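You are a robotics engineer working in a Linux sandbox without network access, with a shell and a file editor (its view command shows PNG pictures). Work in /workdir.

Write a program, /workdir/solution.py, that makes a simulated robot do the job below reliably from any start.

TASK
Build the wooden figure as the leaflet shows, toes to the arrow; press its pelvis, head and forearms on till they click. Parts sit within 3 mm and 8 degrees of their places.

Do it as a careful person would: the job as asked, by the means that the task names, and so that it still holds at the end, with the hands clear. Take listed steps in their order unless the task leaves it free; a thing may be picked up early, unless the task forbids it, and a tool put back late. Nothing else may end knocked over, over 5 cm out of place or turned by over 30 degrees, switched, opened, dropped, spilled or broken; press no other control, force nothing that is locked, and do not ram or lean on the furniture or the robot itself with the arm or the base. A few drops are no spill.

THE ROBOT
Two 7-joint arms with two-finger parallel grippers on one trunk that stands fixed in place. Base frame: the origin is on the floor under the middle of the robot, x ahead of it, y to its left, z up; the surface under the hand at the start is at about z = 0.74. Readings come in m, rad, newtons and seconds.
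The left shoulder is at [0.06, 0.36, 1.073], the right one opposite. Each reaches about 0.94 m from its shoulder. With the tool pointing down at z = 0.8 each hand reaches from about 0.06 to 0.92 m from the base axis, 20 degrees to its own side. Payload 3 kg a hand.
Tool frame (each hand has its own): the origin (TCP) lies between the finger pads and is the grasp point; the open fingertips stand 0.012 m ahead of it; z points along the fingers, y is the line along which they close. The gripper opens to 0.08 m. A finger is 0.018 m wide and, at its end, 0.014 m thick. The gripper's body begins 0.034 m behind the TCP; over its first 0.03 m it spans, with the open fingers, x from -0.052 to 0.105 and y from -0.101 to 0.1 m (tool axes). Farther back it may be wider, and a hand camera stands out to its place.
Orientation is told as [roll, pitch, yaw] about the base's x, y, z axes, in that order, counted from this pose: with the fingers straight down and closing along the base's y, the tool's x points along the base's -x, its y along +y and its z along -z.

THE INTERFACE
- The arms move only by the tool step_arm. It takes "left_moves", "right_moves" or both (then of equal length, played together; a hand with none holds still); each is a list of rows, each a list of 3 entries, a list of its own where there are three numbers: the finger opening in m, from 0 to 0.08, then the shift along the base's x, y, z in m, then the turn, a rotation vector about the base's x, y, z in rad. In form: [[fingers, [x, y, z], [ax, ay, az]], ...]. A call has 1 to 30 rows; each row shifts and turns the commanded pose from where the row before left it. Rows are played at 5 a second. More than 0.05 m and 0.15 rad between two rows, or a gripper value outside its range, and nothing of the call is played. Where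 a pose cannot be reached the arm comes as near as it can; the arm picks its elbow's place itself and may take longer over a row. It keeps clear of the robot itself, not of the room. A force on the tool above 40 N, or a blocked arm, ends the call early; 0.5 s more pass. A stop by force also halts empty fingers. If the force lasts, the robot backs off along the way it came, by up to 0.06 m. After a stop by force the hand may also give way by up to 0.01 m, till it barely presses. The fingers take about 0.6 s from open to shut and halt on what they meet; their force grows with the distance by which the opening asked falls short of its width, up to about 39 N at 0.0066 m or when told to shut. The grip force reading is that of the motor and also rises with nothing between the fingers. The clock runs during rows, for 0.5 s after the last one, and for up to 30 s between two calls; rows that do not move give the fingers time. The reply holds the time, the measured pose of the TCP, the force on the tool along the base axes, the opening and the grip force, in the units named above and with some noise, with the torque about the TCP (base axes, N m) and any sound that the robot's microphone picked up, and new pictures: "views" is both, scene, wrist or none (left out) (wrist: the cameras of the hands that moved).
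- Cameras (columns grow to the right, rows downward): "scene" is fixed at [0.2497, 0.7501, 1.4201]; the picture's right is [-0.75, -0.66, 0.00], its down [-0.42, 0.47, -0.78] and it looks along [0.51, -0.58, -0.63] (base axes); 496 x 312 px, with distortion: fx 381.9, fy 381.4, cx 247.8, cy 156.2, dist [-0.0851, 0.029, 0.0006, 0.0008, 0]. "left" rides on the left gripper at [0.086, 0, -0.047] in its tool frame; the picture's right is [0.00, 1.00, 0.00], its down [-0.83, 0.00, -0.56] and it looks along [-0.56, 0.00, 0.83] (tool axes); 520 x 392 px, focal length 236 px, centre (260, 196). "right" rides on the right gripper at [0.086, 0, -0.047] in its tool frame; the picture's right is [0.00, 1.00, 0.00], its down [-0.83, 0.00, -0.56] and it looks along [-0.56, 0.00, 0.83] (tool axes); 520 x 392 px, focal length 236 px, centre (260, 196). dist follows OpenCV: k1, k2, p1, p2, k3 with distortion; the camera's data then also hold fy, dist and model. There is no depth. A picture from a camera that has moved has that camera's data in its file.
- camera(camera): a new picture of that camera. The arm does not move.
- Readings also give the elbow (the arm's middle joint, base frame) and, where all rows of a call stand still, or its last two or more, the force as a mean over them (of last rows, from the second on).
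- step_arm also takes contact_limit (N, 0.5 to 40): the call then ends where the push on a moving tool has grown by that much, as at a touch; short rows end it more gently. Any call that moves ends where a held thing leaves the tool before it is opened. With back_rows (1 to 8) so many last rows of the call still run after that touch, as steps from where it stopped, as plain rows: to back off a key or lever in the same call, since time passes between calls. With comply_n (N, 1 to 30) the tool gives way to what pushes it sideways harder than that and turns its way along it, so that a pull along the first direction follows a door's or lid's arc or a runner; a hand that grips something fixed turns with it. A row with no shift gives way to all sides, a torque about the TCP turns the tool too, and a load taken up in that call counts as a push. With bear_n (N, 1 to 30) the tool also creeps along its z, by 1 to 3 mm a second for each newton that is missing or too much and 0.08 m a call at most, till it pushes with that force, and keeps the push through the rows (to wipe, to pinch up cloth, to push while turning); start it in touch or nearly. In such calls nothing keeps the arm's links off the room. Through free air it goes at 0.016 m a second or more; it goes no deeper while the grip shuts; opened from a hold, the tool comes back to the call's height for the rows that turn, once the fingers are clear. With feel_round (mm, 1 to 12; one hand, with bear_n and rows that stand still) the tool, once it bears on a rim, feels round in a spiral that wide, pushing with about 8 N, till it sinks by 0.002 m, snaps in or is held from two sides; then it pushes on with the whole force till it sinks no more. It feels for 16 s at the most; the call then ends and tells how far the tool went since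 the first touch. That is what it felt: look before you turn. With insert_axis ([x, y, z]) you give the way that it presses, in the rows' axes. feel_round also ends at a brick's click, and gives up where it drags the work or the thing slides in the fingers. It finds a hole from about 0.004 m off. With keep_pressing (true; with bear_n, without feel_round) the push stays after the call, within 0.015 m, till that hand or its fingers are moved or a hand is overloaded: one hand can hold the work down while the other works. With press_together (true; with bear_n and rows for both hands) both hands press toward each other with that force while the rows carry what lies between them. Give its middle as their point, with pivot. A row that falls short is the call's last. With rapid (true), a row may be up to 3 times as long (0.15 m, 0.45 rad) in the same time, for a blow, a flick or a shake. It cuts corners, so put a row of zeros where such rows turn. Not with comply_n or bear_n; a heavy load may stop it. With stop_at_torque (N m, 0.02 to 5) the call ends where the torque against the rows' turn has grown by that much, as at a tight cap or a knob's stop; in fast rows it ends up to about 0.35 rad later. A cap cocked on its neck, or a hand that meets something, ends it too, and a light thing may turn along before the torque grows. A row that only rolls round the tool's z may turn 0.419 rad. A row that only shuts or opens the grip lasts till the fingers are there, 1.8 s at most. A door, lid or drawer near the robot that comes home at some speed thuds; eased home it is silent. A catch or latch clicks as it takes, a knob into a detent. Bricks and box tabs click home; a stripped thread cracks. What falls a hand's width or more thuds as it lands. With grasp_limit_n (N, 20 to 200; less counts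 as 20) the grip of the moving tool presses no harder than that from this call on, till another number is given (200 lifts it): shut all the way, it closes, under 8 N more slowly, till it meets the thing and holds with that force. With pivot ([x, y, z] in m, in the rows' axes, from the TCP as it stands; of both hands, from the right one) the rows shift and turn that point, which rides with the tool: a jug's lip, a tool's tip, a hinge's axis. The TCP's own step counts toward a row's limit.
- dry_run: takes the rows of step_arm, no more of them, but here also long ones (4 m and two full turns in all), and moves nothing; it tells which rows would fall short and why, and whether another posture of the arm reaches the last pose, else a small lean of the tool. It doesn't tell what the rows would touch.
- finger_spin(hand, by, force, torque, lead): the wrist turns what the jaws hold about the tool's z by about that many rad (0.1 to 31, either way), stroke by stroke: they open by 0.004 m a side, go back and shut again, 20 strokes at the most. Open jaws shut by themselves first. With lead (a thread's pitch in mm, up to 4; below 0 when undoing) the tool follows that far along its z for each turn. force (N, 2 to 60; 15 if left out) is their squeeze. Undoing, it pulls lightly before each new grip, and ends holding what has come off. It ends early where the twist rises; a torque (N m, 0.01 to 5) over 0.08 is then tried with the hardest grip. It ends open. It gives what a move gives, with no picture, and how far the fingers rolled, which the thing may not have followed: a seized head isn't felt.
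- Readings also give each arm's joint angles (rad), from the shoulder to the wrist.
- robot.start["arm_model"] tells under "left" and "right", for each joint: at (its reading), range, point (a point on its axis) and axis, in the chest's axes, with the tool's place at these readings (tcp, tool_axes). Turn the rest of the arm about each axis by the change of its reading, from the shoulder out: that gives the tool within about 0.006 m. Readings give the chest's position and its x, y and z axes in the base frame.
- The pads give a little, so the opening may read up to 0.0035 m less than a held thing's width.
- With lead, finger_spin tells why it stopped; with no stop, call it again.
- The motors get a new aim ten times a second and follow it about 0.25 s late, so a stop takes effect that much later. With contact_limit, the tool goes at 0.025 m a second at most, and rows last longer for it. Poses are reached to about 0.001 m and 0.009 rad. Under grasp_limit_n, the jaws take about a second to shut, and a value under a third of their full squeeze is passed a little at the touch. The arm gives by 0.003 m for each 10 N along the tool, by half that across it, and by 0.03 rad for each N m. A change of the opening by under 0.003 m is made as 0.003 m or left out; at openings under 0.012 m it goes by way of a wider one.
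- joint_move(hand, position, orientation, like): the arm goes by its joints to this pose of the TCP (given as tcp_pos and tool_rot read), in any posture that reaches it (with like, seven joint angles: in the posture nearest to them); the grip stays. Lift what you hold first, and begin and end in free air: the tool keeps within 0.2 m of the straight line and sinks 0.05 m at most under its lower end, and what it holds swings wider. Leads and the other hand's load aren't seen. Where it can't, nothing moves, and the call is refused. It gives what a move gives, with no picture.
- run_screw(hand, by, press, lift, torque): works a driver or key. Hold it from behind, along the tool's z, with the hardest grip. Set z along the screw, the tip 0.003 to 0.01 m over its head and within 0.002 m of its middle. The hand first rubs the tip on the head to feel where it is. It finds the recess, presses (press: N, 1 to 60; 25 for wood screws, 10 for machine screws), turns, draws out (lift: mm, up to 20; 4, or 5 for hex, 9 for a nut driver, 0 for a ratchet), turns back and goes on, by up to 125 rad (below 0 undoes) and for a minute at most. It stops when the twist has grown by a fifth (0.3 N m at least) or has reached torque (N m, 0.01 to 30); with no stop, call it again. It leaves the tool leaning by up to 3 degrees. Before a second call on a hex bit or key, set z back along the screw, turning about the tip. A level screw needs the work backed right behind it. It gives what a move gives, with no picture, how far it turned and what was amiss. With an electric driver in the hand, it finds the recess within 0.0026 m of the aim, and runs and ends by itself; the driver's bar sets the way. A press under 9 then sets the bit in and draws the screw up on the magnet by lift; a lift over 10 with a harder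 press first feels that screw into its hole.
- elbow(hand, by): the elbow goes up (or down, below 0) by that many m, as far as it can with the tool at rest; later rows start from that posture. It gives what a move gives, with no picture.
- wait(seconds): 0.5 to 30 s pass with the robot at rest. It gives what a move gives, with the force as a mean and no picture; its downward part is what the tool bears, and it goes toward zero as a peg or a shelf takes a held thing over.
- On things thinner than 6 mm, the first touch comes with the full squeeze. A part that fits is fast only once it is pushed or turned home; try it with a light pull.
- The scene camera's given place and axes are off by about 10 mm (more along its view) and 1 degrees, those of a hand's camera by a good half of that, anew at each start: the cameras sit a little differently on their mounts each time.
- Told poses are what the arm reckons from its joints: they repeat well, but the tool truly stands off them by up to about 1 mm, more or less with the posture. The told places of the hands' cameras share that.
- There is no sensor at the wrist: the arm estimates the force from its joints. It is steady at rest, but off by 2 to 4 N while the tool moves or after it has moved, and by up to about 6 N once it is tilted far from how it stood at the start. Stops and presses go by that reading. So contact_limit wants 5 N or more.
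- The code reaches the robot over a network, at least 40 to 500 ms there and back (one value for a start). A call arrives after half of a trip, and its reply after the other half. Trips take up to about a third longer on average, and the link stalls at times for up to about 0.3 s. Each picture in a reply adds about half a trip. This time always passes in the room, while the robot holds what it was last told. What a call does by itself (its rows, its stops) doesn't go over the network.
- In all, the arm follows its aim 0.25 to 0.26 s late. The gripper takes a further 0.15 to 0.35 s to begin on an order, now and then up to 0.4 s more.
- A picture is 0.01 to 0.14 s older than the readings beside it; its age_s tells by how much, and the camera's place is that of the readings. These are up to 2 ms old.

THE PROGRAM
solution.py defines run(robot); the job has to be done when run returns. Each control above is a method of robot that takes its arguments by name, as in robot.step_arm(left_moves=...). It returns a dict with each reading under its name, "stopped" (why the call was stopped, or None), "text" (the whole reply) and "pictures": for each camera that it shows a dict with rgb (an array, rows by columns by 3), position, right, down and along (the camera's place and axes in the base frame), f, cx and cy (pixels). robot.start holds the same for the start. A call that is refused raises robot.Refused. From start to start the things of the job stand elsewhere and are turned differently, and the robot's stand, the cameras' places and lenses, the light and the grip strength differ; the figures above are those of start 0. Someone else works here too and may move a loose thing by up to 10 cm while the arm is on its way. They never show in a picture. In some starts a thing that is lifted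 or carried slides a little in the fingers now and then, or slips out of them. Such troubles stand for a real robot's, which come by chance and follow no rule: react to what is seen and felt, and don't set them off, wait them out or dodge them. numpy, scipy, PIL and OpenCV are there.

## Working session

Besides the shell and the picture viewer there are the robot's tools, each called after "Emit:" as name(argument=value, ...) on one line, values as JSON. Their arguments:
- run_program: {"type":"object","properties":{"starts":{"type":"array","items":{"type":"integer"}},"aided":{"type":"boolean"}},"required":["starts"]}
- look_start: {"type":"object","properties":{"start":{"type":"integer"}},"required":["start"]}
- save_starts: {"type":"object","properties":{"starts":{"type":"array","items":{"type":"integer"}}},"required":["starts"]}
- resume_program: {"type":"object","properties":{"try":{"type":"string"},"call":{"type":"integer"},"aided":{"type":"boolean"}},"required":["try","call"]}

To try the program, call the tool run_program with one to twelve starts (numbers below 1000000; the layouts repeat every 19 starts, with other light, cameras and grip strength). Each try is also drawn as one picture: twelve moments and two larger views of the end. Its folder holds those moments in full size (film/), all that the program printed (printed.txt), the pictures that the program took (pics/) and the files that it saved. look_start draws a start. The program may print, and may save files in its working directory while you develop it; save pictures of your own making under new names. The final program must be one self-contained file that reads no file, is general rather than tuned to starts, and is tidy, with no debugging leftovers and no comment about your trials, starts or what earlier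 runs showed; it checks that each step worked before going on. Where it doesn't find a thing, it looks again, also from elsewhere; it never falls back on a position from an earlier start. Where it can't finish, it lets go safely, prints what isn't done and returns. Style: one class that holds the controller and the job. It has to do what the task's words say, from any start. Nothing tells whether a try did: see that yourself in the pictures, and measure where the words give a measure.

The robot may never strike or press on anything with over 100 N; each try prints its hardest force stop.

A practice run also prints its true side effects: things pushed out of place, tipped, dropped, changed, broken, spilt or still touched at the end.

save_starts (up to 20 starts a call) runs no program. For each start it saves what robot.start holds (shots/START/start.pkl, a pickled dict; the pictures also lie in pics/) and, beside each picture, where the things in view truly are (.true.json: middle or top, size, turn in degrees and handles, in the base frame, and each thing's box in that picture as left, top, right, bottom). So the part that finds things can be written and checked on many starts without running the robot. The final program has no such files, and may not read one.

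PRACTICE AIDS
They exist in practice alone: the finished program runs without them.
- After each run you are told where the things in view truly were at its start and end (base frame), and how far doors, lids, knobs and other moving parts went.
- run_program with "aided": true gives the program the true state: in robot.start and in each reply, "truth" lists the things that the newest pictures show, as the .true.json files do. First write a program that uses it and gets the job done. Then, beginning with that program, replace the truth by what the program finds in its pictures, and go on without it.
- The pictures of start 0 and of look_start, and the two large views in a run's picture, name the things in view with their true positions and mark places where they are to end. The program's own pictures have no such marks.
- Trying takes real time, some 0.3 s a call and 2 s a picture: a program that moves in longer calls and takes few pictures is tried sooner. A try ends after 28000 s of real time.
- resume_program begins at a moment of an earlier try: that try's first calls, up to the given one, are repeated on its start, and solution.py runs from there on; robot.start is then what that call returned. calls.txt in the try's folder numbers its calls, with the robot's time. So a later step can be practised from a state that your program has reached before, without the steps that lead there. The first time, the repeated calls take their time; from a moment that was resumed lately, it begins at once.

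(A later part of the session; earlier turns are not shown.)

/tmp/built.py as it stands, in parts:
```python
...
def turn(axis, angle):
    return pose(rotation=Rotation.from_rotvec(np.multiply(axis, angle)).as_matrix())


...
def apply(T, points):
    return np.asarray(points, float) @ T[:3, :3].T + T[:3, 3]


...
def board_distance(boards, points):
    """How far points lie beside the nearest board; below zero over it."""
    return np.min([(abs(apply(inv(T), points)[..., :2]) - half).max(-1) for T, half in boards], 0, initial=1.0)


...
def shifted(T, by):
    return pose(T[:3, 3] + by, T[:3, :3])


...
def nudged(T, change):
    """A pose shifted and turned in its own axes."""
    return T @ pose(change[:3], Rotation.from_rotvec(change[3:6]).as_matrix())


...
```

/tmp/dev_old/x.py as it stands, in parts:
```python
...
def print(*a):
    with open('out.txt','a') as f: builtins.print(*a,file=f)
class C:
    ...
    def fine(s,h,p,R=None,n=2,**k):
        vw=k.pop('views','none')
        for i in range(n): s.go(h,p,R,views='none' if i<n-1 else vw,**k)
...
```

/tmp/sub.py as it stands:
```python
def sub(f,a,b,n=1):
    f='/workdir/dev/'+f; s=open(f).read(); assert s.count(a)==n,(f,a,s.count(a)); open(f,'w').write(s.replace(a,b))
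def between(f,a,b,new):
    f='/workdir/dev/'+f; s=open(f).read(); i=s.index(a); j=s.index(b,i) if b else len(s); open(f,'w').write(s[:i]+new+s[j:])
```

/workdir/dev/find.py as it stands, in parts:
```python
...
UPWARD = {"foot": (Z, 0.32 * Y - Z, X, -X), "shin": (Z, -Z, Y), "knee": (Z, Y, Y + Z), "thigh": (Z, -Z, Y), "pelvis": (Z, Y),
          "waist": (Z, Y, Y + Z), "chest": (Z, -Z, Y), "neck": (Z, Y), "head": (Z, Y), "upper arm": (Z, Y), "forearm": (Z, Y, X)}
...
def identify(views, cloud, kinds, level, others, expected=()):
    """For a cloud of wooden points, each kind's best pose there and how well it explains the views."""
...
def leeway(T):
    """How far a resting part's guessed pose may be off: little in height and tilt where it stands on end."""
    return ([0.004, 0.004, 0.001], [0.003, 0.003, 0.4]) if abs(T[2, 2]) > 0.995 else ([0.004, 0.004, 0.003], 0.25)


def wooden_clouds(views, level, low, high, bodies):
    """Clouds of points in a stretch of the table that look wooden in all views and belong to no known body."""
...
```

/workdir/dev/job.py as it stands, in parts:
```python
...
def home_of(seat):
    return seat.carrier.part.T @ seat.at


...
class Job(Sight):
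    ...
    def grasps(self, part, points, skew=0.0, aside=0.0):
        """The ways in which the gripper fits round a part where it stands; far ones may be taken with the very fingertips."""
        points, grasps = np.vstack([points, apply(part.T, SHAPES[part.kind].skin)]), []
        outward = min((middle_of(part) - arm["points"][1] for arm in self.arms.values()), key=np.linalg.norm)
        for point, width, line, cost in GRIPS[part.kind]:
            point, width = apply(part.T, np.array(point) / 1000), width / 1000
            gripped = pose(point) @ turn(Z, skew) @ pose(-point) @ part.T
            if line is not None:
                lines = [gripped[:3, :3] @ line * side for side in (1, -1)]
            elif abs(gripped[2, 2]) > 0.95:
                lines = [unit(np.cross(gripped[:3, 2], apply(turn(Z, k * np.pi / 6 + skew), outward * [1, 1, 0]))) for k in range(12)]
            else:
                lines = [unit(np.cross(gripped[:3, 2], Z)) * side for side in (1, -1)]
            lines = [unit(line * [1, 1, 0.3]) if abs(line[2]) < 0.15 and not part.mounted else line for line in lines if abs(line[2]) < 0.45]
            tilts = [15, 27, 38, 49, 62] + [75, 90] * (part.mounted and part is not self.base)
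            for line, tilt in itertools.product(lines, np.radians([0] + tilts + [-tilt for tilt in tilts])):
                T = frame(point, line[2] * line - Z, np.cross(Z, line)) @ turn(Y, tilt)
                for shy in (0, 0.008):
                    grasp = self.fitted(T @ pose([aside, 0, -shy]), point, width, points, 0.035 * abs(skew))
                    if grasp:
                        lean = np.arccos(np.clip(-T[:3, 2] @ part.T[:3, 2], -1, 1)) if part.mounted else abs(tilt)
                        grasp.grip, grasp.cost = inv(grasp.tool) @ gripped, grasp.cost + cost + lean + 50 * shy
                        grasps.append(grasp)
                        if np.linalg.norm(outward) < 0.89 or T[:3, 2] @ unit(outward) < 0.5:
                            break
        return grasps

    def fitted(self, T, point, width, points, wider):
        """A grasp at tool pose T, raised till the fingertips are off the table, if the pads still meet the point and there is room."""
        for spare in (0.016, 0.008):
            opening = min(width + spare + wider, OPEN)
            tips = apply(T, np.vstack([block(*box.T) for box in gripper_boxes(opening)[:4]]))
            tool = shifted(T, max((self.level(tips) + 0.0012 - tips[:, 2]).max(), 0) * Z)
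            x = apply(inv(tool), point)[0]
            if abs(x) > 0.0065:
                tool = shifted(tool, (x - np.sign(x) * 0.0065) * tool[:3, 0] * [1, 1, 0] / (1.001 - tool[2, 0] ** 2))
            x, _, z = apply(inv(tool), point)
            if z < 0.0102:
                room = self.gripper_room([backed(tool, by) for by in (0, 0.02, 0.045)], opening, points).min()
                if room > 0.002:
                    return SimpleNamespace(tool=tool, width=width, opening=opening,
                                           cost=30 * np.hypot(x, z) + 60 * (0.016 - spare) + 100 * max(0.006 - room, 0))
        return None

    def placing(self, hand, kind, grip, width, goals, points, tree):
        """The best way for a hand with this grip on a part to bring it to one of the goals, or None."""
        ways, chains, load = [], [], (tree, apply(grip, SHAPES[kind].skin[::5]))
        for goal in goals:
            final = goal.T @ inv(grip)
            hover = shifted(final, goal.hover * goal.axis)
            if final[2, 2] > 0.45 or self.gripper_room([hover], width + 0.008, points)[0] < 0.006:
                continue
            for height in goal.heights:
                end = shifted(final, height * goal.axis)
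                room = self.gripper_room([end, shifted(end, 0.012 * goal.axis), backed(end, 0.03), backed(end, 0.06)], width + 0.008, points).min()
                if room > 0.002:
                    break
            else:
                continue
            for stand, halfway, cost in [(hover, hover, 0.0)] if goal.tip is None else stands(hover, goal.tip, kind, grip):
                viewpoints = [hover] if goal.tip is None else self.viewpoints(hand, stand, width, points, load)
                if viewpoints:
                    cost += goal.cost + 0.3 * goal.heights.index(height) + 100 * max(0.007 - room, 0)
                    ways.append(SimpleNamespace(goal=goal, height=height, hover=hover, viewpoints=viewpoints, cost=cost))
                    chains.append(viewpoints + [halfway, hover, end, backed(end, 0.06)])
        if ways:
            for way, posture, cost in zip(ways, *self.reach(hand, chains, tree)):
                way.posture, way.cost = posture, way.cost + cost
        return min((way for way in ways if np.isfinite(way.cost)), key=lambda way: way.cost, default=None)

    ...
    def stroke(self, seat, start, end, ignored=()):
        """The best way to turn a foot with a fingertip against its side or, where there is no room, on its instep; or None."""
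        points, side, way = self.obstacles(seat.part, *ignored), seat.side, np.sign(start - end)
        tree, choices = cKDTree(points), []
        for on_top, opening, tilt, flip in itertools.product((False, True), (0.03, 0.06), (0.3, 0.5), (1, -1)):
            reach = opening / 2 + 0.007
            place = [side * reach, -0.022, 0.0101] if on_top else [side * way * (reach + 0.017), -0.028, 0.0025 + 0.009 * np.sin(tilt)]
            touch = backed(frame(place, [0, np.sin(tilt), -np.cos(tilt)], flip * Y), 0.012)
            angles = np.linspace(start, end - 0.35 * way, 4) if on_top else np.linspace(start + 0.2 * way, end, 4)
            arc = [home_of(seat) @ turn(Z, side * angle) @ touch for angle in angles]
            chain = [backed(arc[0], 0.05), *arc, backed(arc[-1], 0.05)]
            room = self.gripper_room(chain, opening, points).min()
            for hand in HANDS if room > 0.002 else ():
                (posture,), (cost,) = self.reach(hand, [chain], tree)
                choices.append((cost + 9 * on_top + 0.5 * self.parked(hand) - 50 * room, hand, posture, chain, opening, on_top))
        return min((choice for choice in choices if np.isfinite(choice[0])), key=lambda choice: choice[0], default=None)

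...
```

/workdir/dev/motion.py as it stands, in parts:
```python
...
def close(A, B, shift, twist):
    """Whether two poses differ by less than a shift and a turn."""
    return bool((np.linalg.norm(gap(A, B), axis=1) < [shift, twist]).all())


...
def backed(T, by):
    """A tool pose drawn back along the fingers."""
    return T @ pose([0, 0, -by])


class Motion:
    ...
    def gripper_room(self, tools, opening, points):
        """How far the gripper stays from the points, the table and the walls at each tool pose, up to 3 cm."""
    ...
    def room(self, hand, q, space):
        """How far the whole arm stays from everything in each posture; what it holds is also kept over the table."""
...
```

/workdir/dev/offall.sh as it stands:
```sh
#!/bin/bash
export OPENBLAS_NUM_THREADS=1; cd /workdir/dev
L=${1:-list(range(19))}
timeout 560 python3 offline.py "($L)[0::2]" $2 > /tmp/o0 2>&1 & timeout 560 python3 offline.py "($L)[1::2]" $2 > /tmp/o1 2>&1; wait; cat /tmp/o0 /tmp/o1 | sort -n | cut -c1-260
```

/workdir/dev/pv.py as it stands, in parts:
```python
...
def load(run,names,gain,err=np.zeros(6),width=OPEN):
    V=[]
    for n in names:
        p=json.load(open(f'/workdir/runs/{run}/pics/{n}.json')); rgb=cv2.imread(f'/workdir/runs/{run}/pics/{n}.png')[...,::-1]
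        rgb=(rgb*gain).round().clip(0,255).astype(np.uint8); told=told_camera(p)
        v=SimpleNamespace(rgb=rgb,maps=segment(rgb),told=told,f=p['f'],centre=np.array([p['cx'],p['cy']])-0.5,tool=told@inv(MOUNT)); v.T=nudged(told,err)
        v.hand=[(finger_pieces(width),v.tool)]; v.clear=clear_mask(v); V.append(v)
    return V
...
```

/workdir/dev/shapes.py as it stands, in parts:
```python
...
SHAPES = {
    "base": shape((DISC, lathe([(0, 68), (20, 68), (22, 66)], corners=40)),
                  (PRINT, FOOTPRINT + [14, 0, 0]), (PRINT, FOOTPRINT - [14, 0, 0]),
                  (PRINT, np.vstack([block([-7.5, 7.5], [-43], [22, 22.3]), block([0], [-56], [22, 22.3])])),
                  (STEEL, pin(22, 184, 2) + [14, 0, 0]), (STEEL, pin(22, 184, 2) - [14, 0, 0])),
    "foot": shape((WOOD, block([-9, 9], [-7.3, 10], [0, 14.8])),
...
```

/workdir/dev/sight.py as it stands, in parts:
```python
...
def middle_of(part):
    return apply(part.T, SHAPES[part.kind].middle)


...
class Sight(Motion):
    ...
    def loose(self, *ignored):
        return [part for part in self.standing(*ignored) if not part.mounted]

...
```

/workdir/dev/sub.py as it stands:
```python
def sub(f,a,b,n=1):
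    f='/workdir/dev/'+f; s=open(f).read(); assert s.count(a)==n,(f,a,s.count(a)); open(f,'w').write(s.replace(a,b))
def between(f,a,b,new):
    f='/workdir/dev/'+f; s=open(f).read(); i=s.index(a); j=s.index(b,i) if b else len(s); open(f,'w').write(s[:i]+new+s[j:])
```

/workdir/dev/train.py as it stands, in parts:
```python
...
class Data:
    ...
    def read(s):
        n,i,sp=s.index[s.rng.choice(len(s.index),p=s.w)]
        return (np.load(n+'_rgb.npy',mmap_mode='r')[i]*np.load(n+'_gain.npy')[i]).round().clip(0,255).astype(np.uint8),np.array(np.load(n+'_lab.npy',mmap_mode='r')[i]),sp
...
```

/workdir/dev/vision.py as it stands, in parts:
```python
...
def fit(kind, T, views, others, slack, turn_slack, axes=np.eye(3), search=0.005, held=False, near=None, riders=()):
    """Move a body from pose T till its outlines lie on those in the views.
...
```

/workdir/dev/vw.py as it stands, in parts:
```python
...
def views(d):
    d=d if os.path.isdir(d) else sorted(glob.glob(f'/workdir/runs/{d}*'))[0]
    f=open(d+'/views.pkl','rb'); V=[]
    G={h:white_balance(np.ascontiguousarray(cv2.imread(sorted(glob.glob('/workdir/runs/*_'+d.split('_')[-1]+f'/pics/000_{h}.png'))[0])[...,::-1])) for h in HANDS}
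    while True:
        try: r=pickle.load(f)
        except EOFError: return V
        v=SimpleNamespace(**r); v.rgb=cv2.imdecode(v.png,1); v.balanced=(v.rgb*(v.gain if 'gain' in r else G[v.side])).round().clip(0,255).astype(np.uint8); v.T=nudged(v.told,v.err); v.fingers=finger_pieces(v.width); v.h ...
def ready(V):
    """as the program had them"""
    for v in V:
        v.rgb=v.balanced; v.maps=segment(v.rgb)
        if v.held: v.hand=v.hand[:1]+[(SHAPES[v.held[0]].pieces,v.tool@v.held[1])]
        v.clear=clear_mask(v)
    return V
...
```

```bash
cd /workdir/runs/044_start104; grep -n "foot angle\|nudge\|== step \(3\|5\|6\|12\|13\|14\|28\|29\) " out.txt | cut -c1-150; cd ../044_start103; awk '/^== step 4/,/^== step 5/' out.txt | cut -c1-160 | head -24
```

```text
23:== step 3 turn the left foot to the arrow c85 t220.0 real242
25:   v37 foot angle 74.4 sh0.94/90 err[ 1.   0.8 -2.5] tilt0/0 yaw-165/-164
26:   nudge 74.4 -> 5.6
28:   v39 foot angle -3.4 sh0.85/119 err[ 1.1  0.8 -2.7] tilt0/0 yaw-87/-86
40:== step 5 turn the right foot to the arrow c124 t317.2 real292
42:   v49 foot angle 65.4 sh0.87/111 err[ 1.   1.2 -3.2] tilt0/0 yaw-25/-25
43:   nudge 65.4 -> 1.1
44:!! STUCK the right foot can't be reached @ nudge
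46:   v51 foot angle 66.0 sh0.95/109 err[-0.   1.2 -2.6] tilt0/0 yaw-24/-25
47:   nudge 66.0 -> 1.1
48:!! STUCK the right foot can't be reached @ nudge
50:   v53 foot angle 66.6 sh0.75/99 err[-0.   1.1 -2.4] tilt0/0 yaw-24/-25
51:   nudge 66.6 -> 1.1
52:!! STUCK the right foot can't be reached @ nudge
53:== step 6 put the left shin on c142 t364.1 real311
124:== step 12 turn the left foot to the arrow c263 t682.0 real513
126:   v111 foot angle -3.2 sh0.96/82 err[ 0.9  1.2 -2.9] tilt0/0 yaw-87/-86
127:== step 13 turn the right foot to the arrow c269 t695.7 real519
129:   v113 foot angle 65.3 sh0.85/86 err[ 0.6  1.2 -3.3] tilt0/0 yaw-25/-25
130:   nudge 65.3 -> 1.1
131:!! STUCK the right foot can't be reached @ nudge
133:   v115 foot angle 67.0 sh0.99/67 err[ 0.5  1.3 -2.8] tilt0/0 yaw-23/-25
134:   nudge 67.0 -> 1.1
135:!! STUCK the right foot can't be reached @ nudge
137:   v117 foot angle 65.8 sh0.92/62 err[ 0.3  1.2 -2.5] tilt0/0 yaw-24/-25
138:   nudge 65.8 -> 1.1
139:!! STUCK the right foot can't be reached @ nudge
140:== step 14 put the pelvis on c287 t743.7 real535
262:== step 28 turn the left foot to the arrow c485 t1268.4 real909
264:   v201 foot angle -1.9 sh1.00/84 err[ 1.  -0.3 -2. ] tilt0/0 yaw-88/-87
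265:== step 29 turn the right foot to the arrow c491 t1281.8 real914
267:   v203 foot angle 66.7 sh0.95/63 err[ 1.3 -0.8 -1.9] tilt0/0 yaw-23/-25
268:   nudge 66.7 -> 1.1
270:   v205 foot angle -0.0 sh0.87/76 err[ 0.5 -1.3 -1.6] tilt0/0 yaw-90/-91
== step 4 put the right foot on c129 t321.7 real292
!! STUCK no foot can be taken @ fetch
v64 stock missing [] lying ['pelvis', 'head', 'foot', 'upper arm']
c163 grip foot left at[841.8 379.4 754.7] tilt2 w18+16 cost14.5
   v65 see foot d[ 0.1  0.8 -1.5] sh0.97/211 err[ 1.1 -0.3 -0.4] tilt0/0 yaw-76/-76
   v66 grip foot d[-0.2 -1.  -0. ] a[ 0.  -0.4 -0.2] sh0.99/102 err[ 0.7 -0.3 -1.4] tilt0/0 yaw-76/-76
   put foot at[555.1 126.  739.4] z1.00 sh1.00/108
c180 grip foot left at[555.1 126.  739.4] tilt0 w18+16 cost1.0
   v71 see foot d[ 0.2  0.1 -0.3] sh1.00/203 err[ 0.6 -0.7 -0.5] tilt0/0 yaw-45/-45
   v72 grip foot d[-0.  -1.1  0.3] a[ 0.1 -0.4 -0.3] sh0.99/102 err[ 1.1 -0.3 -1.4] tilt0/0 yaw-45/-44
   v74 carrier base d[-0.   0.1 -0.1] a[ 0.   0.  -0.4] sh0.98/578 err[ 0.3 -0.7 -1.3] tilt0/0 yaw-90/-90
   v75 grip foot d[ 0.  -0.2  0.5] a[ 0.  -0.2 -0.1] sh1.00/102 err[ 1.5  0.3 -1.3] tilt0/0 yaw-40/-40
   v75 carrier base d[ 0.1 -0.  -0.1] a[-0.  -0.  -0.1] sh0.99/91 err[ 0.4 -0.7 -1.4] tilt0/0 yaw-91/-90
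   v75 c193 over seat [  0.5   0.1 164.3] pin162 F[ 0.7  0.2 -1.1]
   v76 grip foot d[-0.   0.3 -0.5] a[-0.   0.3  0.1] sh1.00/101 err[ 0.4  0.  -1.2] tilt0/0 yaw-41/-41
   v76 c195 over seat [  0.1   0.2 155.6] pin162 F[ 1.8 -0.8 -0.4]
   v76 c195 over seat [  0.1   0.2 155.6] pin162 F[ 1.8 -0.8 -0.4]
   c197 step_arm lim=None None ['heard: thud'] l F[1.4 0.5 0. ] p[685.4 -12.3 896.3]
   v77 sits foot True d[ 1.1  1.1 -0.1] sh0.81/52 w0.93 err[-0.  -0.  -0.9] tilt0/0 yaw-42/-40
== step 5 turn the right foot to the arrow c198 t471.6 real386
```

```bash
cd /workdir/dev; sed -n 89,226p find.py; grep -n "UPWARD" -A3 shapes.py | head -30
```

```text
def judge(views, middle, radius, step, others):
    """A function that tells how much more of the views (in square mm each) a body near the middle would explain."""
    samples = []
    for view in views:
        centre, depth = project(view, middle)
        steps = np.arange(-radius, radius, step) * view.f / depth
        pixels = block(centre[0] + steps, centre[1] + steps, [0])[:, :2] + 0.3 * np.outer(np.tile(steps, len(steps)), [0.1, 0])
        pixels = pixels[in_picture(view, pixels)]
        if len(pixels):
            belief = np.array([sample(layer, pixels[None])[0] for layer in view.maps]) / 255
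            belief[WOOD] += GLARE * belief[PRINT]
            belief = np.vstack([belief, np.full(len(pixels), 0.5)])
            material, _, depth = cast(view, pixels, others + view.hand)
            samples.append((view.T[:3, 3], rays_of(view, pixels), belief, material, depth))

    def gain(kind, T):
        total = 0.0
        for eye, rays, belief, before, nearest in samples:
            after = before
            for piece in SHAPES[kind].pieces:
                depth = pierce(piece, T, eye, rays)
                after, nearest = np.where(depth < nearest, piece.material, after), np.minimum(depth, nearest)
            changed = np.nonzero(after != before)[0]
            total += (belief[after[changed], changed] - belief[before[changed], changed]).sum()
            total += (2 * belief[HOLE, after == HOLE] - 1).sum()
        return total * (1000 * step) ** 2 / max(len(samples), 1)

    return gain


def resting(kind, upward, heading, place):
    """The pose in which a part rests at a place with the given way of its own pointing up."""
    R = turn(Z, heading) @ inv(frame([0, 0, 0], upward, -Y if abs(unit(upward)[2]) > 0.9 else Z))
    middle = apply(R, SHAPES[kind].middle)
    return shifted(R, place - [middle[0], middle[1], apply(R, SHAPES[kind].skin)[:, 2].min()])


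def guesses(kind, place, heading):
    """Poses in which a part may rest at a place, where the wood that was seen stretches along heading."""
    for upward in UPWARD[kind]:
        on_end = abs(unit(upward)[2]) > 0.9
        count = 1 if on_end and kind not in ("foot", "chest", "pelvis", "forearm") else 8 if kind in REVERSIBLE else 4
        for k in range(count):
            yield resting(kind, upward, heading + 2 * np.pi * k / count, place)


def identify(views, cloud, kinds, level, others, expected=()):
    """For a cloud of wooden points, each kind's best pose there and how well it explains the views."""
    middle = cloud.mean(0)
    views = nearest_views(views, middle, 4) or views
    others = [(pieces, T) for pieces, T in others if np.linalg.norm(T[:2, 3] - middle[:2]) < 0.2]
    radius = np.linalg.norm(cloud - middle, axis=1).max() + 0.015
    rough, fine = judge(views, middle, radius, radius / 20, others), judge(views, middle, radius, radius / 40, others)
    tree = cKDTree(cloud[:, :2])
    thickest = cloud[max(tree.query_ball_point(cloud[:, :2], 0.018), key=len)]
    trials = [(rough(kind, T), kind, T) for kind, T in expected]
    for points in [thickest, cloud] if np.linalg.norm((thickest.mean(0) - middle)[:2]) > 0.005 else [cloud]:
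        stretch = np.linalg.eigh(np.cov(points[:, :2].T))[1][:, 1]
        place = np.append(points.mean(0)[:2], level(points.mean(0)))
        trials += [(rough(kind, T), kind, T) for kind in kinds for T in guesses(kind, place, np.arctan2(stretch[1], stretch[0]))]
    trials.sort(key=lambda trial: -trial[0])
    found, tried = {}, []
    for score, kind, T in trials:
        lengthwise = T[:2, 1 if kind == "foot" else 2] @ stretch
        way = (kind, round(T[2, 2]), round(abs(lengthwise) if kind in REVERSIBLE else lengthwise))
        if score > 0.55 * trials[0][0] > 0 and tried.count(way) < 2 and len(tried) < 16:
            tried.append(way)
            T, share, _ = fit(kind, T, views, others, *leeway(T), search=0.006)
            if 0.95 < (T[2, 2] if kind == "foot" else abs(T[2, 2])) < 0.9999:
                T = frame(T[:3, 3], Z * T[2, 2], T[:3, 0])
                T, share, _ = fit(kind, T, views, others, *leeway(T), search=0.003)
            score = fine(kind, T) * min(0.75 + 0.25 * share, 4 * share ** 2) * (1.03 if T[2, 2] > 0.99 else 1.0)
            found[kind] = max(found.get(kind, (-np.inf, T)), (score, T), key=lambda result: result[0])
    return found


def leeway(T):
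    """How far a resting part's guessed pose may be off: little in height and tilt where it stands on end."""
    return ([0.004, 0.004, 0.001], [0.003, 0.003, 0.4]) if abs(T[2, 2]) > 0.995 else ([0.004, 0.004, 0.003], 0.25)


def wooden_clouds(views, level, low, high, bodies):
    """Clouds of points in a stretch of the table that look wooden in all views and belong to no known body."""
    xs, ys, zs = np.arange(low[0], high[0], 0.004), np.arange(low[1], high[1], 0.004), TABLE + np.arange(0.005, 0.08, 0.006)
    points = block(xs, ys, zs).reshape(len(xs), -1, 3)
    share, count = share_seen(views, [view.maps[WOOD] for view in views], points, 0.55)
    solid = (share > 0.72) & (count >= 2)
    free = points[solid][:, 2] > level(points[solid])
    for pieces, T in bodies:
        for piece in pieces:
            free &= (apply(inv(T), points[solid]) @ piece.faces[:, :3].T + piece.faces[:, 3]).max(1) > 0.005
    solid[solid] = free
    labels, count = ndimage.label(solid.reshape(len(xs), len(ys), -1))
    labels, points = labels[labels > 0], points[solid]
    return [cloud for cloud in (points[labels == k + 1] for k in range(count)) if len(cloud) >= 10 and cloud[:, 2].min() < TABLE + 0.04]


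def find_parts(views, kinds, level, low, high, bodies):
    """The loose parts, out of the given kinds, that the views show in a stretch of the table: (kind, pose) pairs."""
    kinds, found = list(kinds), []
    while kinds:
        known = bodies + [(SHAPES[kind].pieces, T) for kind, T in found]
        results = [identify(views, cloud, set(kinds), level, known) for cloud in wooden_clouds(views, level, low, high, known)]
        scores = np.array([[max(result.get(kind, (0,))[0], 0) for kind in kinds] for result in results]).reshape(-1, len(kinds))
        new = [(kinds[k], results[n][kinds[k]][1]) for n, k in zip(*linear_sum_assignment(-scores))
               if scores[n, k] > 0.35e6 * SHAPES[kinds[k]].volume ** (2 / 3)]
        if not new:
            break
        for kind, _ in new:
            kinds.remove(kind)
        found += new
    return found


def find_base(views, riders):
    """The pose of the figure's base, or None; riders are the bodies on it, with poses in its frame."""
    grid = level_grid(np.arange(0.25, 1.05, 0.004), np.arange(-0.65, 0.65, 0.004), TABLE + 0.022)
    share, count = share_seen(views, [cv2.add(view.maps[DISC], view.maps[PRINT]) for view in views], grid)
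    disc = cv2.getStructuringElement(cv2.MORPH_ELLIPSE, (35, 35)).astype(np.float32)
    match = cv2.filter2D(share * (count > 0), -1, disc / disc.sum())
    if match.max() < 0.5:
        return None
    middle = grid[np.unravel_index(match.argmax(), match.shape)]
    views = nearest_views(views, middle, 4)
    gain = judge(views, middle, 0.06, 0.003, [])
    T = max((pose([*middle[:2], TABLE]) @ turn(Z, yaw) for yaw in np.arange(0, 2 * np.pi, np.pi / 12)), key=lambda T: gain("base", T))

    def fitted(T, *leeway):
        return fit("base", T, views, [(pieces, T @ at) for pieces, at in riders], *leeway, search=0.008)

    T, share, _ = fitted(T, [0.005, 0.005, 0.001], [0.003, 0.003, 0.2])
    if share < 0.7:
        for way in np.radians(np.arange(0, 360, 45)):
            leaning = pose(T[:3, 3] + 0.008 * Z) @ turn(turn(Z, way)[:3, 0], 0.18) @ pose(rotation=T[:3, :3])
            leaning, found, _ = fitted(fitted(leaning, 0.01, 0.15)[0], 0.01, 0.15)
            if found > max(share, 0.55):
                T, share = leaning, found
    return T if share > 0.4 else None
```

```bash
cd /workdir/dev; export OPENBLAS_NUM_THREADS=1; sed -n 1,29p vw.py | cut -c1-220; cat rc.py | cut -c1-220
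```

```text
"""usage: vw.py RUN 'indices' [size] : crops of logged views with overlays and net maps"""
from data import *
from show import sheet
from net import segment
def views(d):
    d=d if os.path.isdir(d) else sorted(glob.glob(f'/workdir/runs/{d}*'))[0]
    f=open(d+'/views.pkl','rb'); V=[]
    G={h:white_balance(np.ascontiguousarray(cv2.imread(sorted(glob.glob('/workdir/runs/*_'+d.split('_')[-1]+f'/pics/000_{h}.png'))[0])[...,::-1])) for h in HANDS}
    while True:
        try: r=pickle.load(f)
        except EOFError: return V
        v=SimpleNamespace(**r); v.rgb=cv2.imdecode(v.png,1); v.balanced=(v.rgb*(v.gain if 'gain' in r else G[v.side])).round().clip(0,255).astype(np.uint8); v.T=nudged(v.told,v.err); v.fingers=finger_pieces(v.width); v.h
def ready(V):
    """as the program had them"""
    for v in V:
        v.rgb=v.balanced; v.maps=segment(v.rgb)
        if v.held: v.hand=v.hand[:1]+[(SHAPES[v.held[0]].pieces,v.tool@v.held[1])]
        v.clear=clear_mask(v)
    return V
def allbodies(v): return v.bodies+([(v.held[0],v.tool@v.held[1])] if v.held else [])
def mapimg(m): return np.dstack([m[STEEL]//2+m[DISC]//2,m[WOOD]-np.minimum(m[WOOD],m[HOLE])//1+0*m[0],np.maximum(m[HOLE],m[STEEL])])
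if __name__=='__main__':
    V=views(sys.argv[1]); ims=[]; r=int(sys.argv[3]) if len(sys.argv)>3 else 80; maps=len(sys.argv)>4
    for i in eval(sys.argv[2]):
        v=V[i]; c=project(v,apply(v.tool,[0,0,0.012]))[0] if r<196 else np.array([260,196])
        x0,y0=np.clip(c-r,0,np.maximum([520-2*r,392-2*r],0)).astype(int); box=(x0,y0,x0+2*r,y0+2*r); sc=400/(2*r)
        im=np.ascontiguousarray(overlay(v,allbodies(v),sc,box)); cv2.putText(im,str(i),(3,15),0,0.5,(0,0,255),1); ims.append(im)
        if maps: ims.append(cv2.resize(mapimg(segment(v.balanced))[y0:y0+2*r,x0:x0+2*r],None,fx=sc,fy=sc))
    sheet(ims,4,'/workdir/v/a.png')
"""rc.py 'RUNGLOB' [old]: redo all close-up recognitions of logged aided runs and compare with the truth"""
import sys,re,glob,time,importlib.util
from vw import *
import find,harness
from job import *
from builtins import print
if len(sys.argv)>2:
    sp=importlib.util.spec_from_file_location('f',sys.argv[2]); find=importlib.util.module_from_spec(sp); sp.loader.exec_module(find)
n=0;t0=time.time()
for run in sorted(glob.glob('/workdir/runs/'+sys.argv[1])):
    V=views(run)
    for i,kind in re.findall(r'v(\d+) see ([a-z ]+) d',open(run+'/out.txt').read()):
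        i=int(i); vs=ready(V[i-1:i+1]); v=vs[1]; ts=[t for t in v.truth or [] if harness.NAMES.get(t['name'])==kind]
        c=[T for k,T in v.bodies if k==kind]
        if not c or not ts: continue
        T0=min(c,key=lambda T:np.linalg.norm(apply(T,SHAPES[kind].middle)-apply(v.tool,[0,0,0.06]))); t=min(ts,key=lambda t:np.linalg.norm(t['centre']-apply(T0,SHAPES[kind].middle)))
        others=[(SHAPES[k].pieces,T) for k,T in v.bodies if T is not T0]; kinds={k for (k,T),m in zip(v.bodies,v.mounted) if not m and 0.55<SHAPES[k].volume/SHAPES[kind].volume<1.8}
        level=lambda p:np.where(board_distance(v.boards,p)<0.002,BOARD,TABLE)
        f=find.identify(vs,apply(T0,SHAPES[kind].skin),kinds,level,others,[(kind,T0)]); best=max(f,key=lambda k:f[k][0]*(1.03 if k==kind else 1))
        T,sh,_=fit(best,f[best][1],vs,others,*leeway(f[best][1]),search=0.002); n+=1
        tilt=np.degrees(np.arccos(T[2,2].clip(-1,1)))
        if best!=kind or sh<0.86 or abs(tilt-t['tilt'])>8 and kind not in('knee','waist','neck'): print(run[-11:],i,kind,best,f'sh{sh:.2f} tilt{tilt:.0f}/{t["tilt"]} yaw{np.degrees(np.arctan2(T[1,0],T[0,0])):.0f}/{t["yaw
print(n,time.time()-t0)
```

```bash
cd /workdir/dev; export OPENBLAS_NUM_THREADS=1; cat > ft.py <<'E'
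"""ft.py RUN:first:last ... : survey scores of foot rests"""
import sys
from vw import *
import find
from job import *
from builtins import print
for a in sys.argv[1:]:
    r,i,j=a.split(':'); V=views(r); vs=ready(V[int(i):int(j)]); nx=V[int(j)]
    level=lambda p:np.where(board_distance(nx.boards,p)<0.002,BOARD,TABLE)
    for (k,T0),m in zip(nx.bodies,nx.mounted):
        if k!='foot' or m: continue
        others=[(SHAPES[kk].pieces,T) for kk,T in nx.bodies if T is not T0]
        c=apply(T0,SHAPES[k].middle)
        clouds=wooden_clouds(vs,level,c[:2]-0.04,c[:2]+0.04,others)
        cloud=max(clouds,key=len); res=[]
        full=UPWARD['foot']
        for up in full:
            UPWARD['foot']=[up]; f=find.identify(vs,cloud,{'foot'},level,others); res.append(f"{np.round(up,1).tolist()}:{f['foot'][0]:.0f}/z{f['foot'][1][2,2]:.2f}" if f else '-')
        UPWARD['foot']=full
        ts=[t for v in vs for t in v.truth or [] if t['name']=='figure foot']; t=min(ts,key=lambda t:np.linalg.norm(t['centre']-c))
        print(r[-8:],np.round(c[:2],2),'tilt',t['tilt'],*res)
E
grep -n "UPWARD" *.py | grep -v "^ft" | head -4 | cut -c1-260; timeout 500 python3 ft.py 044_start103:0:16 044_start105:0:16 043_start92:3:19 044_start101:0:16 044_start98:0:16
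```

```text
find.py:6:UPWARD = {"foot": (Z, 0.32 * Y - Z, X, -X), "shin": (Z, -Z, Y), "knee": (Z, Y, Y + Z), "thigh": (Z, -Z, Y), "pelvis": (Z, Y),
find.py:128:    for upward in UPWARD[kind]:
start103 [0.55 0.2 ] tilt 0 [0.0, 0.0, 1.0]:483/z1.00 [0.0, 0.3, -1.0]:539/z-0.95 [1.0, 0.0, 0.0]:393/z-0.13 [-1.0, -0.0, -0.0]:420/z0.16
start103 [0.83 0.38] tilt 0 [0.0, 0.0, 1.0]:452/z1.00 [0.0, 0.3, -1.0]:610/z-0.98 [1.0, 0.0, 0.0]:540/z-0.03 [-1.0, -0.0, -0.0]:569/z0.06
start105 [ 0.59 -0.06] tilt 0 [0.0, 0.0, 1.0]:202/z1.00 [0.0, 0.3, -1.0]:388/z-0.93 [1.0, 0.0, 0.0]:325/z0.18 [-1.0, -0.0, -0.0]:384/z-0.18
start105 [0.77 0.14] tilt 0 [0.0, 0.0, 1.0]:472/z1.00 [0.0, 0.3, -1.0]:398/z-0.98 [1.0, 0.0, 0.0]:363/z0.30 [-1.0, -0.0, -0.0]:390/z0.15
_start92 [0.72 0.05] tilt 162 [0.0, 0.0, 1.0]:754/z1.00 [0.0, 0.3, -1.0]:771/z-0.96 [1.0, 0.0, 0.0]:646/z-0.30 [-1.0, -0.0, -0.0]:630/z0.41
start101 [0.53 0.48] tilt 0 [0.0, 0.0, 1.0]:657/z1.00 [0.0, 0.3, -1.0]:676/z-0.92 [1.0, 0.0, 0.0]:580/z-0.04 [-1.0, -0.0, -0.0]:576/z-0.02
start101 [0.62 0.37] tilt 0 [0.0, 0.0, 1.0]:842/z1.00 [0.0, 0.3, -1.0]:810/z-0.99 [1.0, 0.0, 0.0]:637/z-0.23 [-1.0, -0.0, -0.0]:618/z0.03
_start98 [0.39 0.02] tilt 0 [0.0, 0.0, 1.0]:694/z1.00 [0.0, 0.3, -1.0]:685/z-0.89 [1.0, 0.0, 0.0]:586/z0.24 [-1.0, -0.0, -0.0]:586/z-0.15
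_start98 [0.55 0.52] tilt 0 [0.0, 0.0, 1.0]:653/z1.00 [0.0, 0.3, -1.0]:611/z-0.97 [1.0, 0.0, 0.0]:477/z0.22 [-1.0, -0.0, -0.0]:533/z0.35
```

```bash
cd /workdir/dev; export OPENBLAS_NUM_THREADS=1; python3 - <<'E'
from sub import *
sub('ft.py',"V=views(r); vs=","V=views(r); E={v.side:v.err for v in V}\n    for v in V: v.T=nudged(v.told,E[v.side])\n    vs=")
E
timeout 550 python3 ft.py 044_start103:0:16 044_start105:0:16 043_start92:3:19 044_start101:0:16 044_start98:0:16 044_start99:0:16 044_start100:0:16 044_start102:0:16 044_start104:0:16
```

```text
start103 [0.55 0.2 ] tilt 0 [0.0, 0.0, 1.0]:846/z1.00 [0.0, 0.3, -1.0]:792/z-0.98 [1.0, 0.0, 0.0]:603/z0.13 [-1.0, -0.0, -0.0]:619/z0.18
start103 [0.83 0.38] tilt 0 [0.0, 0.0, 1.0]:751/z1.00 [0.0, 0.3, -1.0]:754/z-0.97 [1.0, 0.0, 0.0]:615/z-0.11 [-1.0, -0.0, -0.0]:602/z-0.16
start105 [ 0.59 -0.06] tilt 0 [0.0, 0.0, 1.0]:670/z1.00 [0.0, 0.3, -1.0]:643/z-0.99 [1.0, 0.0, 0.0]:584/z-0.31 [-1.0, -0.0, -0.0]:570/z0.26
start105 [0.77 0.14] tilt 0 [0.0, 0.0, 1.0]:832/z1.00 [0.0, 0.3, -1.0]:785/z-0.97 [1.0, 0.0, 0.0]:687/z-0.38 [-1.0, -0.0, -0.0]:684/z0.44
_start92 [0.72 0.05] tilt 162 [0.0, 0.0, 1.0]:754/z1.00 [0.0, 0.3, -1.0]:771/z-0.96 [1.0, 0.0, 0.0]:646/z-0.30 [-1.0, -0.0, -0.0]:630/z0.41
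start101 [0.53 0.48] tilt 0 [0.0, 0.0, 1.0]:685/z1.00 [0.0, 0.3, -1.0]:712/z-0.92 [1.0, 0.0, 0.0]:604/z-0.01 [-1.0, -0.0, -0.0]:597/z-0.03
start101 [0.62 0.37] tilt 0 [0.0, 0.0, 1.0]:885/z1.00 [0.0, 0.3, -1.0]:854/z-0.98 [1.0, 0.0, 0.0]:636/z0.02 [-1.0, -0.0, -0.0]:585/z0.01
_start98 [0.39 0.02] tilt 0 [0.0, 0.0, 1.0]:792/z1.00 [0.0, 0.3, -1.0]:754/z-0.98 [1.0, 0.0, 0.0]:611/z0.20 [-1.0, -0.0, -0.0]:610/z-0.28
_start98 [0.55 0.52] tilt 0 [0.0, 0.0, 1.0]:688/z1.00 [0.0, 0.3, -1.0]:646/z-0.97 [1.0, 0.0, 0.0]:546/z0.06 [-1.0, -0.0, -0.0]:570/z0.33
_start99 [0.58 0.34] tilt 0 [0.0, 0.0, 1.0]:783/z1.00 [0.0, 0.3, -1.0]:742/z-0.99 [1.0, 0.0, 0.0]:553/z0.05 [-1.0, -0.0, -0.0]:565/z-0.05
_start99 [0.64 0.23] tilt 0 [0.0, 0.0, 1.0]:771/z1.00 [0.0, 0.3, -1.0]:716/z-0.99 [1.0, 0.0, 0.0]:588/z-0.12 [-1.0, -0.0, -0.0]:600/z0.06
start100 [ 0.57 -0.11] tilt 0 [0.0, 0.0, 1.0]:755/z1.00 [0.0, 0.3, -1.0]:711/z-0.98 [1.0, 0.0, 0.0]:614/z-0.21 [-1.0, -0.0, -0.0]:626/z0.14
start100 [0.62 0.16] tilt 0 [0.0, 0.0, 1.0]:741/z1.00 [0.0, 0.3, -1.0]:704/z-0.98 [1.0, 0.0, 0.0]:579/z-0.09 [-1.0, -0.0, -0.0]:580/z0.10
start102 [0.6 0.2] tilt 0 [0.0, 0.0, 1.0]:746/z1.00 [0.0, 0.3, -1.0]:708/z-0.98 [1.0, 0.0, 0.0]:563/z0.36 [-1.0, -0.0, -0.0]:607/z0.29
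start102 [0.61 0.1 ] tilt 0 [0.0, 0.0, 1.0]:689/z1.00 [0.0, 0.3, -1.0]:665/z-0.98 [1.0, 0.0, 0.0]:557/z-0.15 [-1.0, -0.0, -0.0]:563/z0.15
start104 [0.71 0.19] tilt 0 [0.0, 0.0, 1.0]:856/z1.00 [0.0, 0.3, -1.0]:825/z-0.99 [1.0, 0.0, 0.0]:702/z0.42 [-1.0, -0.0, -0.0]:705/z-0.35
start104 [0.75 0.11] tilt 0 [0.0, 0.0, 1.0]:782/z1.00 [0.0, 0.3, -1.0]:738/z-0.98 [1.0, 0.0, 0.0]:640/z-0.31 [-1.0, -0.0, -0.0]:641/z-0.27
```

```bash
cd /workdir/dev; export OPENBLAS_NUM_THREADS=1; cat > ft2.py <<'E'
"""ft2.py 'RUNGLOB': close-up scores of foot rests"""
import sys,re,glob
from vw import *
import find
from job import *
from builtins import print
for run in sorted(glob.glob('/workdir/runs/'+sys.argv[1])):
    V=views(run); out=[]
    for i in re.findall(r'v(\d+) see foot d',open(run+'/out.txt').read()):
        i=int(i); vs=ready(V[i-1:i+1]); v=vs[1]; kind='foot'
        T0=min([T for k,T in v.bodies if k==kind],key=lambda T:np.linalg.norm(apply(T,SHAPES[kind].middle)-apply(v.tool,[0,0,0.06])))
        ts=[t for t in v.truth or [] if t['name']=='figure foot']
        if not ts: continue
        t=min(ts,key=lambda t:np.linalg.norm(t['centre']-apply(T0,SHAPES[kind].middle)))
        others=[(SHAPES[k].pieces,T) for k,T in v.bodies if T is not T0]
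        level=lambda p:np.where(board_distance(v.boards,p)<0.002,BOARD,TABLE)
        full=UPWARD['foot']; s=[]
        for up in full[:2]:
            UPWARD['foot']=[up]; f=find.identify(vs,apply(T0,SHAPES[kind].skin),{'foot'},level,others)['foot']; s.append((f[0],fit('foot',f[1],vs,others,*leeway(f[1]),search=0.002)[1]))
        UPWARD['foot']=full
        out.append(f"t{t['tilt']}:{s[1][0]/s[0][0]:.2f}({s[0][1]:.2f},{s[1][1]:.2f})")
    print(run[-11:],*out)
E
(timeout 550 python3 ft2.py '04[23]_*' > /tmp/a &  timeout 550 python3 ft2.py '044_*' > /tmp/b; wait; cat /tmp/a /tmp/b)
```

```text
042_start92 t0:0.90(0.99,0.86) t0:0.92(1.00,0.93) t162:1.08(0.84,1.00) t162:1.11(0.73,1.00) t162:1.08(0.80,0.96) t162:1.07(0.83,0.99)
042_start93 t0:0.91(0.99,0.87) t0:0.96(1.00,0.99)
042_start94 t0:0.91(0.97,0.87) t0:0.90(0.99,0.86)
042_start95 t0:0.89(0.99,0.81) t0:0.90(0.96,0.82) t0:0.95(0.99,0.98)
042_start96 t0:0.92(0.99,0.90) t0:0.93(0.98,0.88)
042_start97 t0:0.93(0.97,0.89) t0:0.93(0.96,0.89)
043_start92 t162:1.07(0.85,0.99) t162:1.11(0.74,0.99) t90:1.52(0.37,0.50)
44_start100 t0:0.94(0.89,0.87) t0:0.96(1.00,0.97) t0:0.93(0.98,0.91)
44_start101 t0:0.91(0.93,0.80) t0:0.90(1.00,0.86) t0:0.93(0.95,0.89)
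44_start102 t0:0.94(0.99,0.93) t0:0.89(0.98,0.85)
44_start103 t0:0.90(1.00,0.85) t0:0.91(0.97,0.84) t0:0.90(1.00,0.87)
44_start104 t0:0.90(1.00,0.86) t0:0.90(0.99,0.85)
44_start105 t0:0.97(0.88,0.91) t0:0.97(0.92,0.92) t0:0.93(0.98,0.90)
044_start98 t0:0.92(0.98,0.89) t0:0.88(1.00,0.84)
044_start99 t0:0.90(1.00,0.88) t0:0.97(0.87,0.82)
```

```bash
cd /workdir/dev; export OPENBLAS_NUM_THREADS=1; python3 - <<'E'
from sub import *
sub('find.py','''            score = fine(kind, T) * min(0.75 + 0.25 * share, 4 * share ** 2) * (1.03 if T[2, 2] > 0.99 else 1.0)
''','''            score = fine(kind, T) * min(0.75 + 0.25 * share, 4 * share ** 2) * (1.03 if T[2, 2] > 0.99 else 1.0)
            if kind == "foot" and T[2, 2] < -0.8:
                # A foot seldom lies on its instep, and from afar it looks much the same either way up.
                score *= 0.98 if expected else 0.88
''')
sub('job.py','''        points, grasps = np.vstack([points, apply(part.T, SHAPES[part.kind].skin)]), []
''','''        skin, grasps = apply(part.T, SHAPES[part.kind].skin), []
''')
sub('job.py','''point, width, points, 0.035 * abs(skew))''','''point, width, points, skin, 0.035 * abs(skew))''')
sub('job.py','''    def fitted(self, T, point, width, points, wider):
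        """A grasp at tool pose T, raised till the fingertips are off the table, if the pads still meet the point and there is room."""
''','''    def fitted(self, T, point, width, points, skin, wider):
        """A grasp at tool pose T, raised till the fingertips are off the table, if the pads still meet the point.

        The open fingers need room round the part's skin and all other points, and must catch none of these as they close.
        """
''')
sub('job.py','''                room = self.gripper_room([backed(tool, by) for by in (0, 0.02, 0.045)], opening, points).min()
                if room > 0.002:
''','''                room = self.gripper_room([backed(tool, by) for by in (0, 0.02, 0.045)], opening, np.vstack([points, skin])).min()
                if room > 0.002 and self.gripper_room([tool], width, points)[0] > 0.001:
''')
sub('job.py','''backed(end, 0.06)], width + 0.008, points).min()
                if room > 0.002:
''','''backed(end, 0.06)], width + 0.008, points).min()
                if room > 0.002 and self.gripper_room([end], width, points)[0] > 0.001:
''')
E
grep -n "def obstacles" -A12 motion.py; cat > k1.py <<'E'
import pickle,sys
from job import *
import harness
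from builtins import print
d=pickle.load(open('/workdir/runs/044_start104/state5.pkl','rb'))
s=Job.__new__(Job); s.__dict__.update(d)
seat=s.seats['right foot']
print([(p.kind,np.round(middle_of(p),3).tolist()) for p in sorted(s.loose(),key=lambda p:np.linalg.norm(middle_of(p)-middle_of(s.base)))], s.base.T[:3,3])
L=sorted(s.loose(),key=lambda p:np.linalg.norm(middle_of(p)-middle_of(s.base)))
for n in (0,3,6,8,10,12,20):
    r=s.stroke(seat,np.radians(66),0.02,L[:n]); print(n,r and (r[0],r[1],r[4:]))
for p in L:
    r=s.stroke(seat,np.radians(66),0.02,[p])
    if r: print('only',p.kind,middle_of(p))
for a,b in ((66,40),(40,1),(66,30),(30,1),(55,1)):
    r=s.stroke(seat,np.radians(a),np.radians(b)); print(a,b,r and (r[0],r[1],r[4:]))
E
python3 k1.py
```

```text
138:    def obstacles(self, *ignored):
139-        """Points on the easel, the pegs and the known parts, and where something unseen may be."""
140-        return np.vstack([self.fixtures, self.unseen] + [apply(part.T, SHAPES[part.kind].skin) for part in self.standing(*ignored)])
141-
142-    def level(self, points):
143-        """The height of what lies under points: the table, a board or the figure's base."""
144-        z = np.where(board_distance(self.boards, points) < 0.002, BOARD, TABLE)
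145-        if self.base in self.standing():
146-            z = np.where(np.linalg.norm(points[..., :2] - self.base.T[:2, 3], axis=-1) < 0.069, TABLE + 0.022, z)
147-        return z
148-
149-    def wall_distance(self, points):
150-        return np.minimum(self.back - points[..., 0], points[..., 1] - self.end + WALL_GAP)
[('waist', [0.676, 0.086, 0.748]), ('pelvis', [0.708, 0.034, 0.755]), ('neck', [0.535, 0.165, 0.746]), ('upper arm', [0.537, -0.23, 0.764]), ('forearm', [0.642, -0.24, 0.778]), ('shin', [0.78, 0.206, 0.771]), ('knee', [0.619, 0.295, 0.746]), ('forearm', [0.642, -0.3, 0.778]), ('head', [0.762, -0.27, 0.762]), ('knee', [0.576, 0.331, 0.746]), ('chest', [0.889, -0.161, 0.769]), ('thigh', [0.564, 0.377, 0.771]), ('shin', [0.748, 0.344, 0.779]), ('upper arm', [0.637, -0.388, 0.764]), ('thigh', [0.675, 0.518, 0.771])] [ 0.6 -0.   0.7]
0 (np.float64(-0.10025743474742613), 'left', (0.03, False))
3 (np.float64(-0.10025743474742613), 'left', (0.03, False))
6 (np.float64(-0.10025743474742613), 'left', (0.03, False))
8 (np.float64(-0.10025743474742613), 'left', (0.03, False))
10 (np.float64(-0.10025743474742613), 'left', (0.03, False))
12 (np.float64(-0.10025743474742613), 'left', (0.03, False))
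20 (np.float64(-0.10025743474742613), 'left', (0.03, False))
only waist [0.7 0.1 0.7]
only pelvis [0.7 0.  0.8]
only neck [0.5 0.2 0.7]
only upper arm [ 0.5 -0.2  0.8]
only forearm [ 0.6 -0.2  0.8]
only shin [0.8 0.2 0.8]
only knee [0.6 0.3 0.7]
only forearm [ 0.6 -0.3  0.8]
only head [ 0.8 -0.3  0.8]
only knee [0.6 0.3 0.7]
only chest [ 0.9 -0.2  0.8]
only thigh [0.6 0.4 0.8]
only shin [0.7 0.3 0.8]
only upper arm [ 0.6 -0.4  0.8]
only thigh [0.7 0.5 0.8]
66 40 (np.float64(-0.09949569437211594), 'left', (0.03, False))
40 1 (np.float64(-0.09438569037901509), 'left', (0.06, False))
66 30 (np.float64(-0.10025743474742613), 'left', (0.03, False))
30 1 (np.float64(-0.08922477572516907), 'left', (0.06, False))
55 1 (np.float64(-0.10082061531230337), 'left', (0.03, False))
```

```bash
cd /workdir/dev; export OPENBLAS_NUM_THREADS=1; python3 - <<'E'
from sub import *
sub('job.py','''        tree, choices = cKDTree(points), []
        for on_top''','''        tree, choices, home = cKDTree(points), [], shifted(home_of(seat), (seat.part.height - 0.001 - home_of(seat)[2, 3]) * Z)
        for on_top''')
sub('job.py','''arc = [home_of(seat) @ turn(Z, side * angle) @ touch''','''arc = [home @ turn(Z, side * angle) @ touch''')
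E
python3 k1.py | tail -5; grep -h "foot angle" ../runs/04[24]*/out.txt | sed 's/.*err\[//; s/\].*//' | awk '{print $3}' | sort -n | awk '{a[NR]=$1} END{print a[1],a[int(NR*.1)],a[int(NR/2)],a[int(NR*.9)],a[NR]}'; grep -h "^scene" ../runs/044*/out.txt; ./offall.sh '[1,2,4,5,7,8]'
```

```text
66 40 (np.float64(-0.14228652338128647), 'left', (0.03, False))
40 1 (np.float64(-0.13711602740424947), 'left', (0.06, False))
66 30 (np.float64(-0.14285615519251785), 'left', (0.03, False))
30 1 (np.float64(-0.13145027055294833), 'left', (0.06, False))
55 1 (np.float64(-0.14303583973338488), 'left', (0.03, False))
-3.3 -1.9 -0.5 0.3 1.5
scene [0.49, 1.22, -0.62] 2 [ -2.6   1.    2.7  -4.  -13.    6. ] [ 3.6 -1.2 -5.9 -1.1 -8.2 -9.2]
scene [0.49, 1.22, -0.52] 2 [ 2.1  0.7  4.5  1.6 -2.4 -4.8] [ -5.5  -1.8   5.3   8.2  -2.9 -12.1]
scene [0.5, 1.22, -0.58] 2 [-1.9 -3.3 -5.6  9.3  3.   8.1] [-5.2  1.2 -1.4 -7.3  9.9  7.9]
scene [0.49, 1.22, -0.62] 2 [  2.1  -3.2  13.5  -3.3 -10.2  11.7] [ 1.2 -4.2  2.  -0.2  5.9 -3.3]
scene [0.5, 1.22, -0.52] 2 [ 6.9  2.7 -5.   7.4 -4.4  1.7] [-3.6 -6.7 -9.2 10.8  7.3 -0.1]
scene [0.49, 1.22, -0.57] 2 [ 0.9  2.7  3.8 -5.6  6.8 -3.9] [ -3.7   9.3 -12.   -1.    3.3  -1.1]
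scene [0.3, 1.02, -0.52] 2 [-2.2 -0.9 -3.4  1.1 -1.6 -8.4] [ 3.1 -3.   4.3  0.6 -5.8  0.8]
scene [0.49, 1.21, -0.62] 2 [ 4.5  5.8  2.3  7.7 -4.4 -7.4] [ 1.5  0.7 -6.9  6.  -1.6  9.8]
Not done: turn the right foot to the arrow (the right foot can't be reached).
Not done: turn the right foot to the arrow (the right foot can't be reached).
Not done: turn the right foot to the arrow (the right foot can't be reached).
Not done: turn the right foot to the arrow (the right foot can't be reached).
Not done: turn the right foot to the arrow (the right foot can't be reached).
Not done: turn the right foot to the arrow (the right foot can't be reached).
1 ok 476 133s site[0.66 0.  ] NO pelvis; B; + pelvis; B; !! the right foot can't be reached; !! the right foot can't be reached; + thigh; !! the right foot can't be reached; !! the right foot can't be reached; !! the right foot can't be reached; !! the right f
2 ok 425 87s site[0.64 0.  ] B; !! the right foot can't be reached; !! the right foot can't be reached; !! the right foot can't be reached; !! the right foot can't be reached; !! the right foot can't be reached; !! the right foot can't be reached
4 ok 465 99s site[0.63 0.  ] + thigh; + shin; B; !! the right foot can't be reached; !! the right foot can't be reached; !! the right foot can't be reached; !! the right foot can't be reached; + pelvis; !! the right foot can't be reached; !! the right foot can
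5 ok 487 177s site[ 0.6  -0.01] + foot; NO chest; B; + chest; B; + thigh; !! the right foot can't be reached; !! the right foot can't be reached; !! the right foot can't be reached; !! the right foot can't be reached; !! the right foot can't be reached; !! the
7 ok 474 137s site[ 0.62 -0.02] NO pelvis; B; + pelvis; B; !! the right foot can't be reached; !! the right foot can't be reached; !! the right foot can't be reached; !! the right foot can't be reached; + head; !! the right foot can't be reached; !! the right 
8 ok 478 114s site[0.67 0.  ] + shin; B; + thigh; + foot; !! the right foot can't be reached; !! the right foot can't be reached; !! the right foot can't be reached; !! the right foot can't be reached; !! the right foot can't be reached; !! the right foot can'
```

```bash
cd /workdir/dev; export OPENBLAS_NUM_THREADS=1; python3 - <<'E'
from sub import *
sub('job.py','''shifted(home_of(seat), (seat.part.height - 0.001 - home_of(seat)[2, 3]) * Z)''','''shifted(home_of(seat), max(seat.part.height - 0.001 - home_of(seat)[2, 3], 0) * Z)''')
E
python3 k1.py | tail -2; ./offall.sh '[1,2,4,5,7,8]'
```

```text
30 1 (np.float64(-0.13145027055294833), 'left', (0.06, False))
55 1 (np.float64(-0.14303583973338488), 'left', (0.03, False))
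1 ok 471 147s site[0.66 0.  ] NO pelvis; B; + pelvis; B; + thigh
2 ok 422 96s site[0.64 0.  ] B
4 ok 462 135s site[0.63 0.  ] + thigh; + shin; B; + pelvis
5 ok 482 234s site[ 0.6  -0.01] + foot; NO chest; B; + chest; B; + thigh
7 ok 485 201s site[ 0.62 -0.02] NO pelvis; B; + pelvis; B; + shin; + head
8 ok 467 156s site[0.67 0.  ] + shin; B; + thigh; + foot
```

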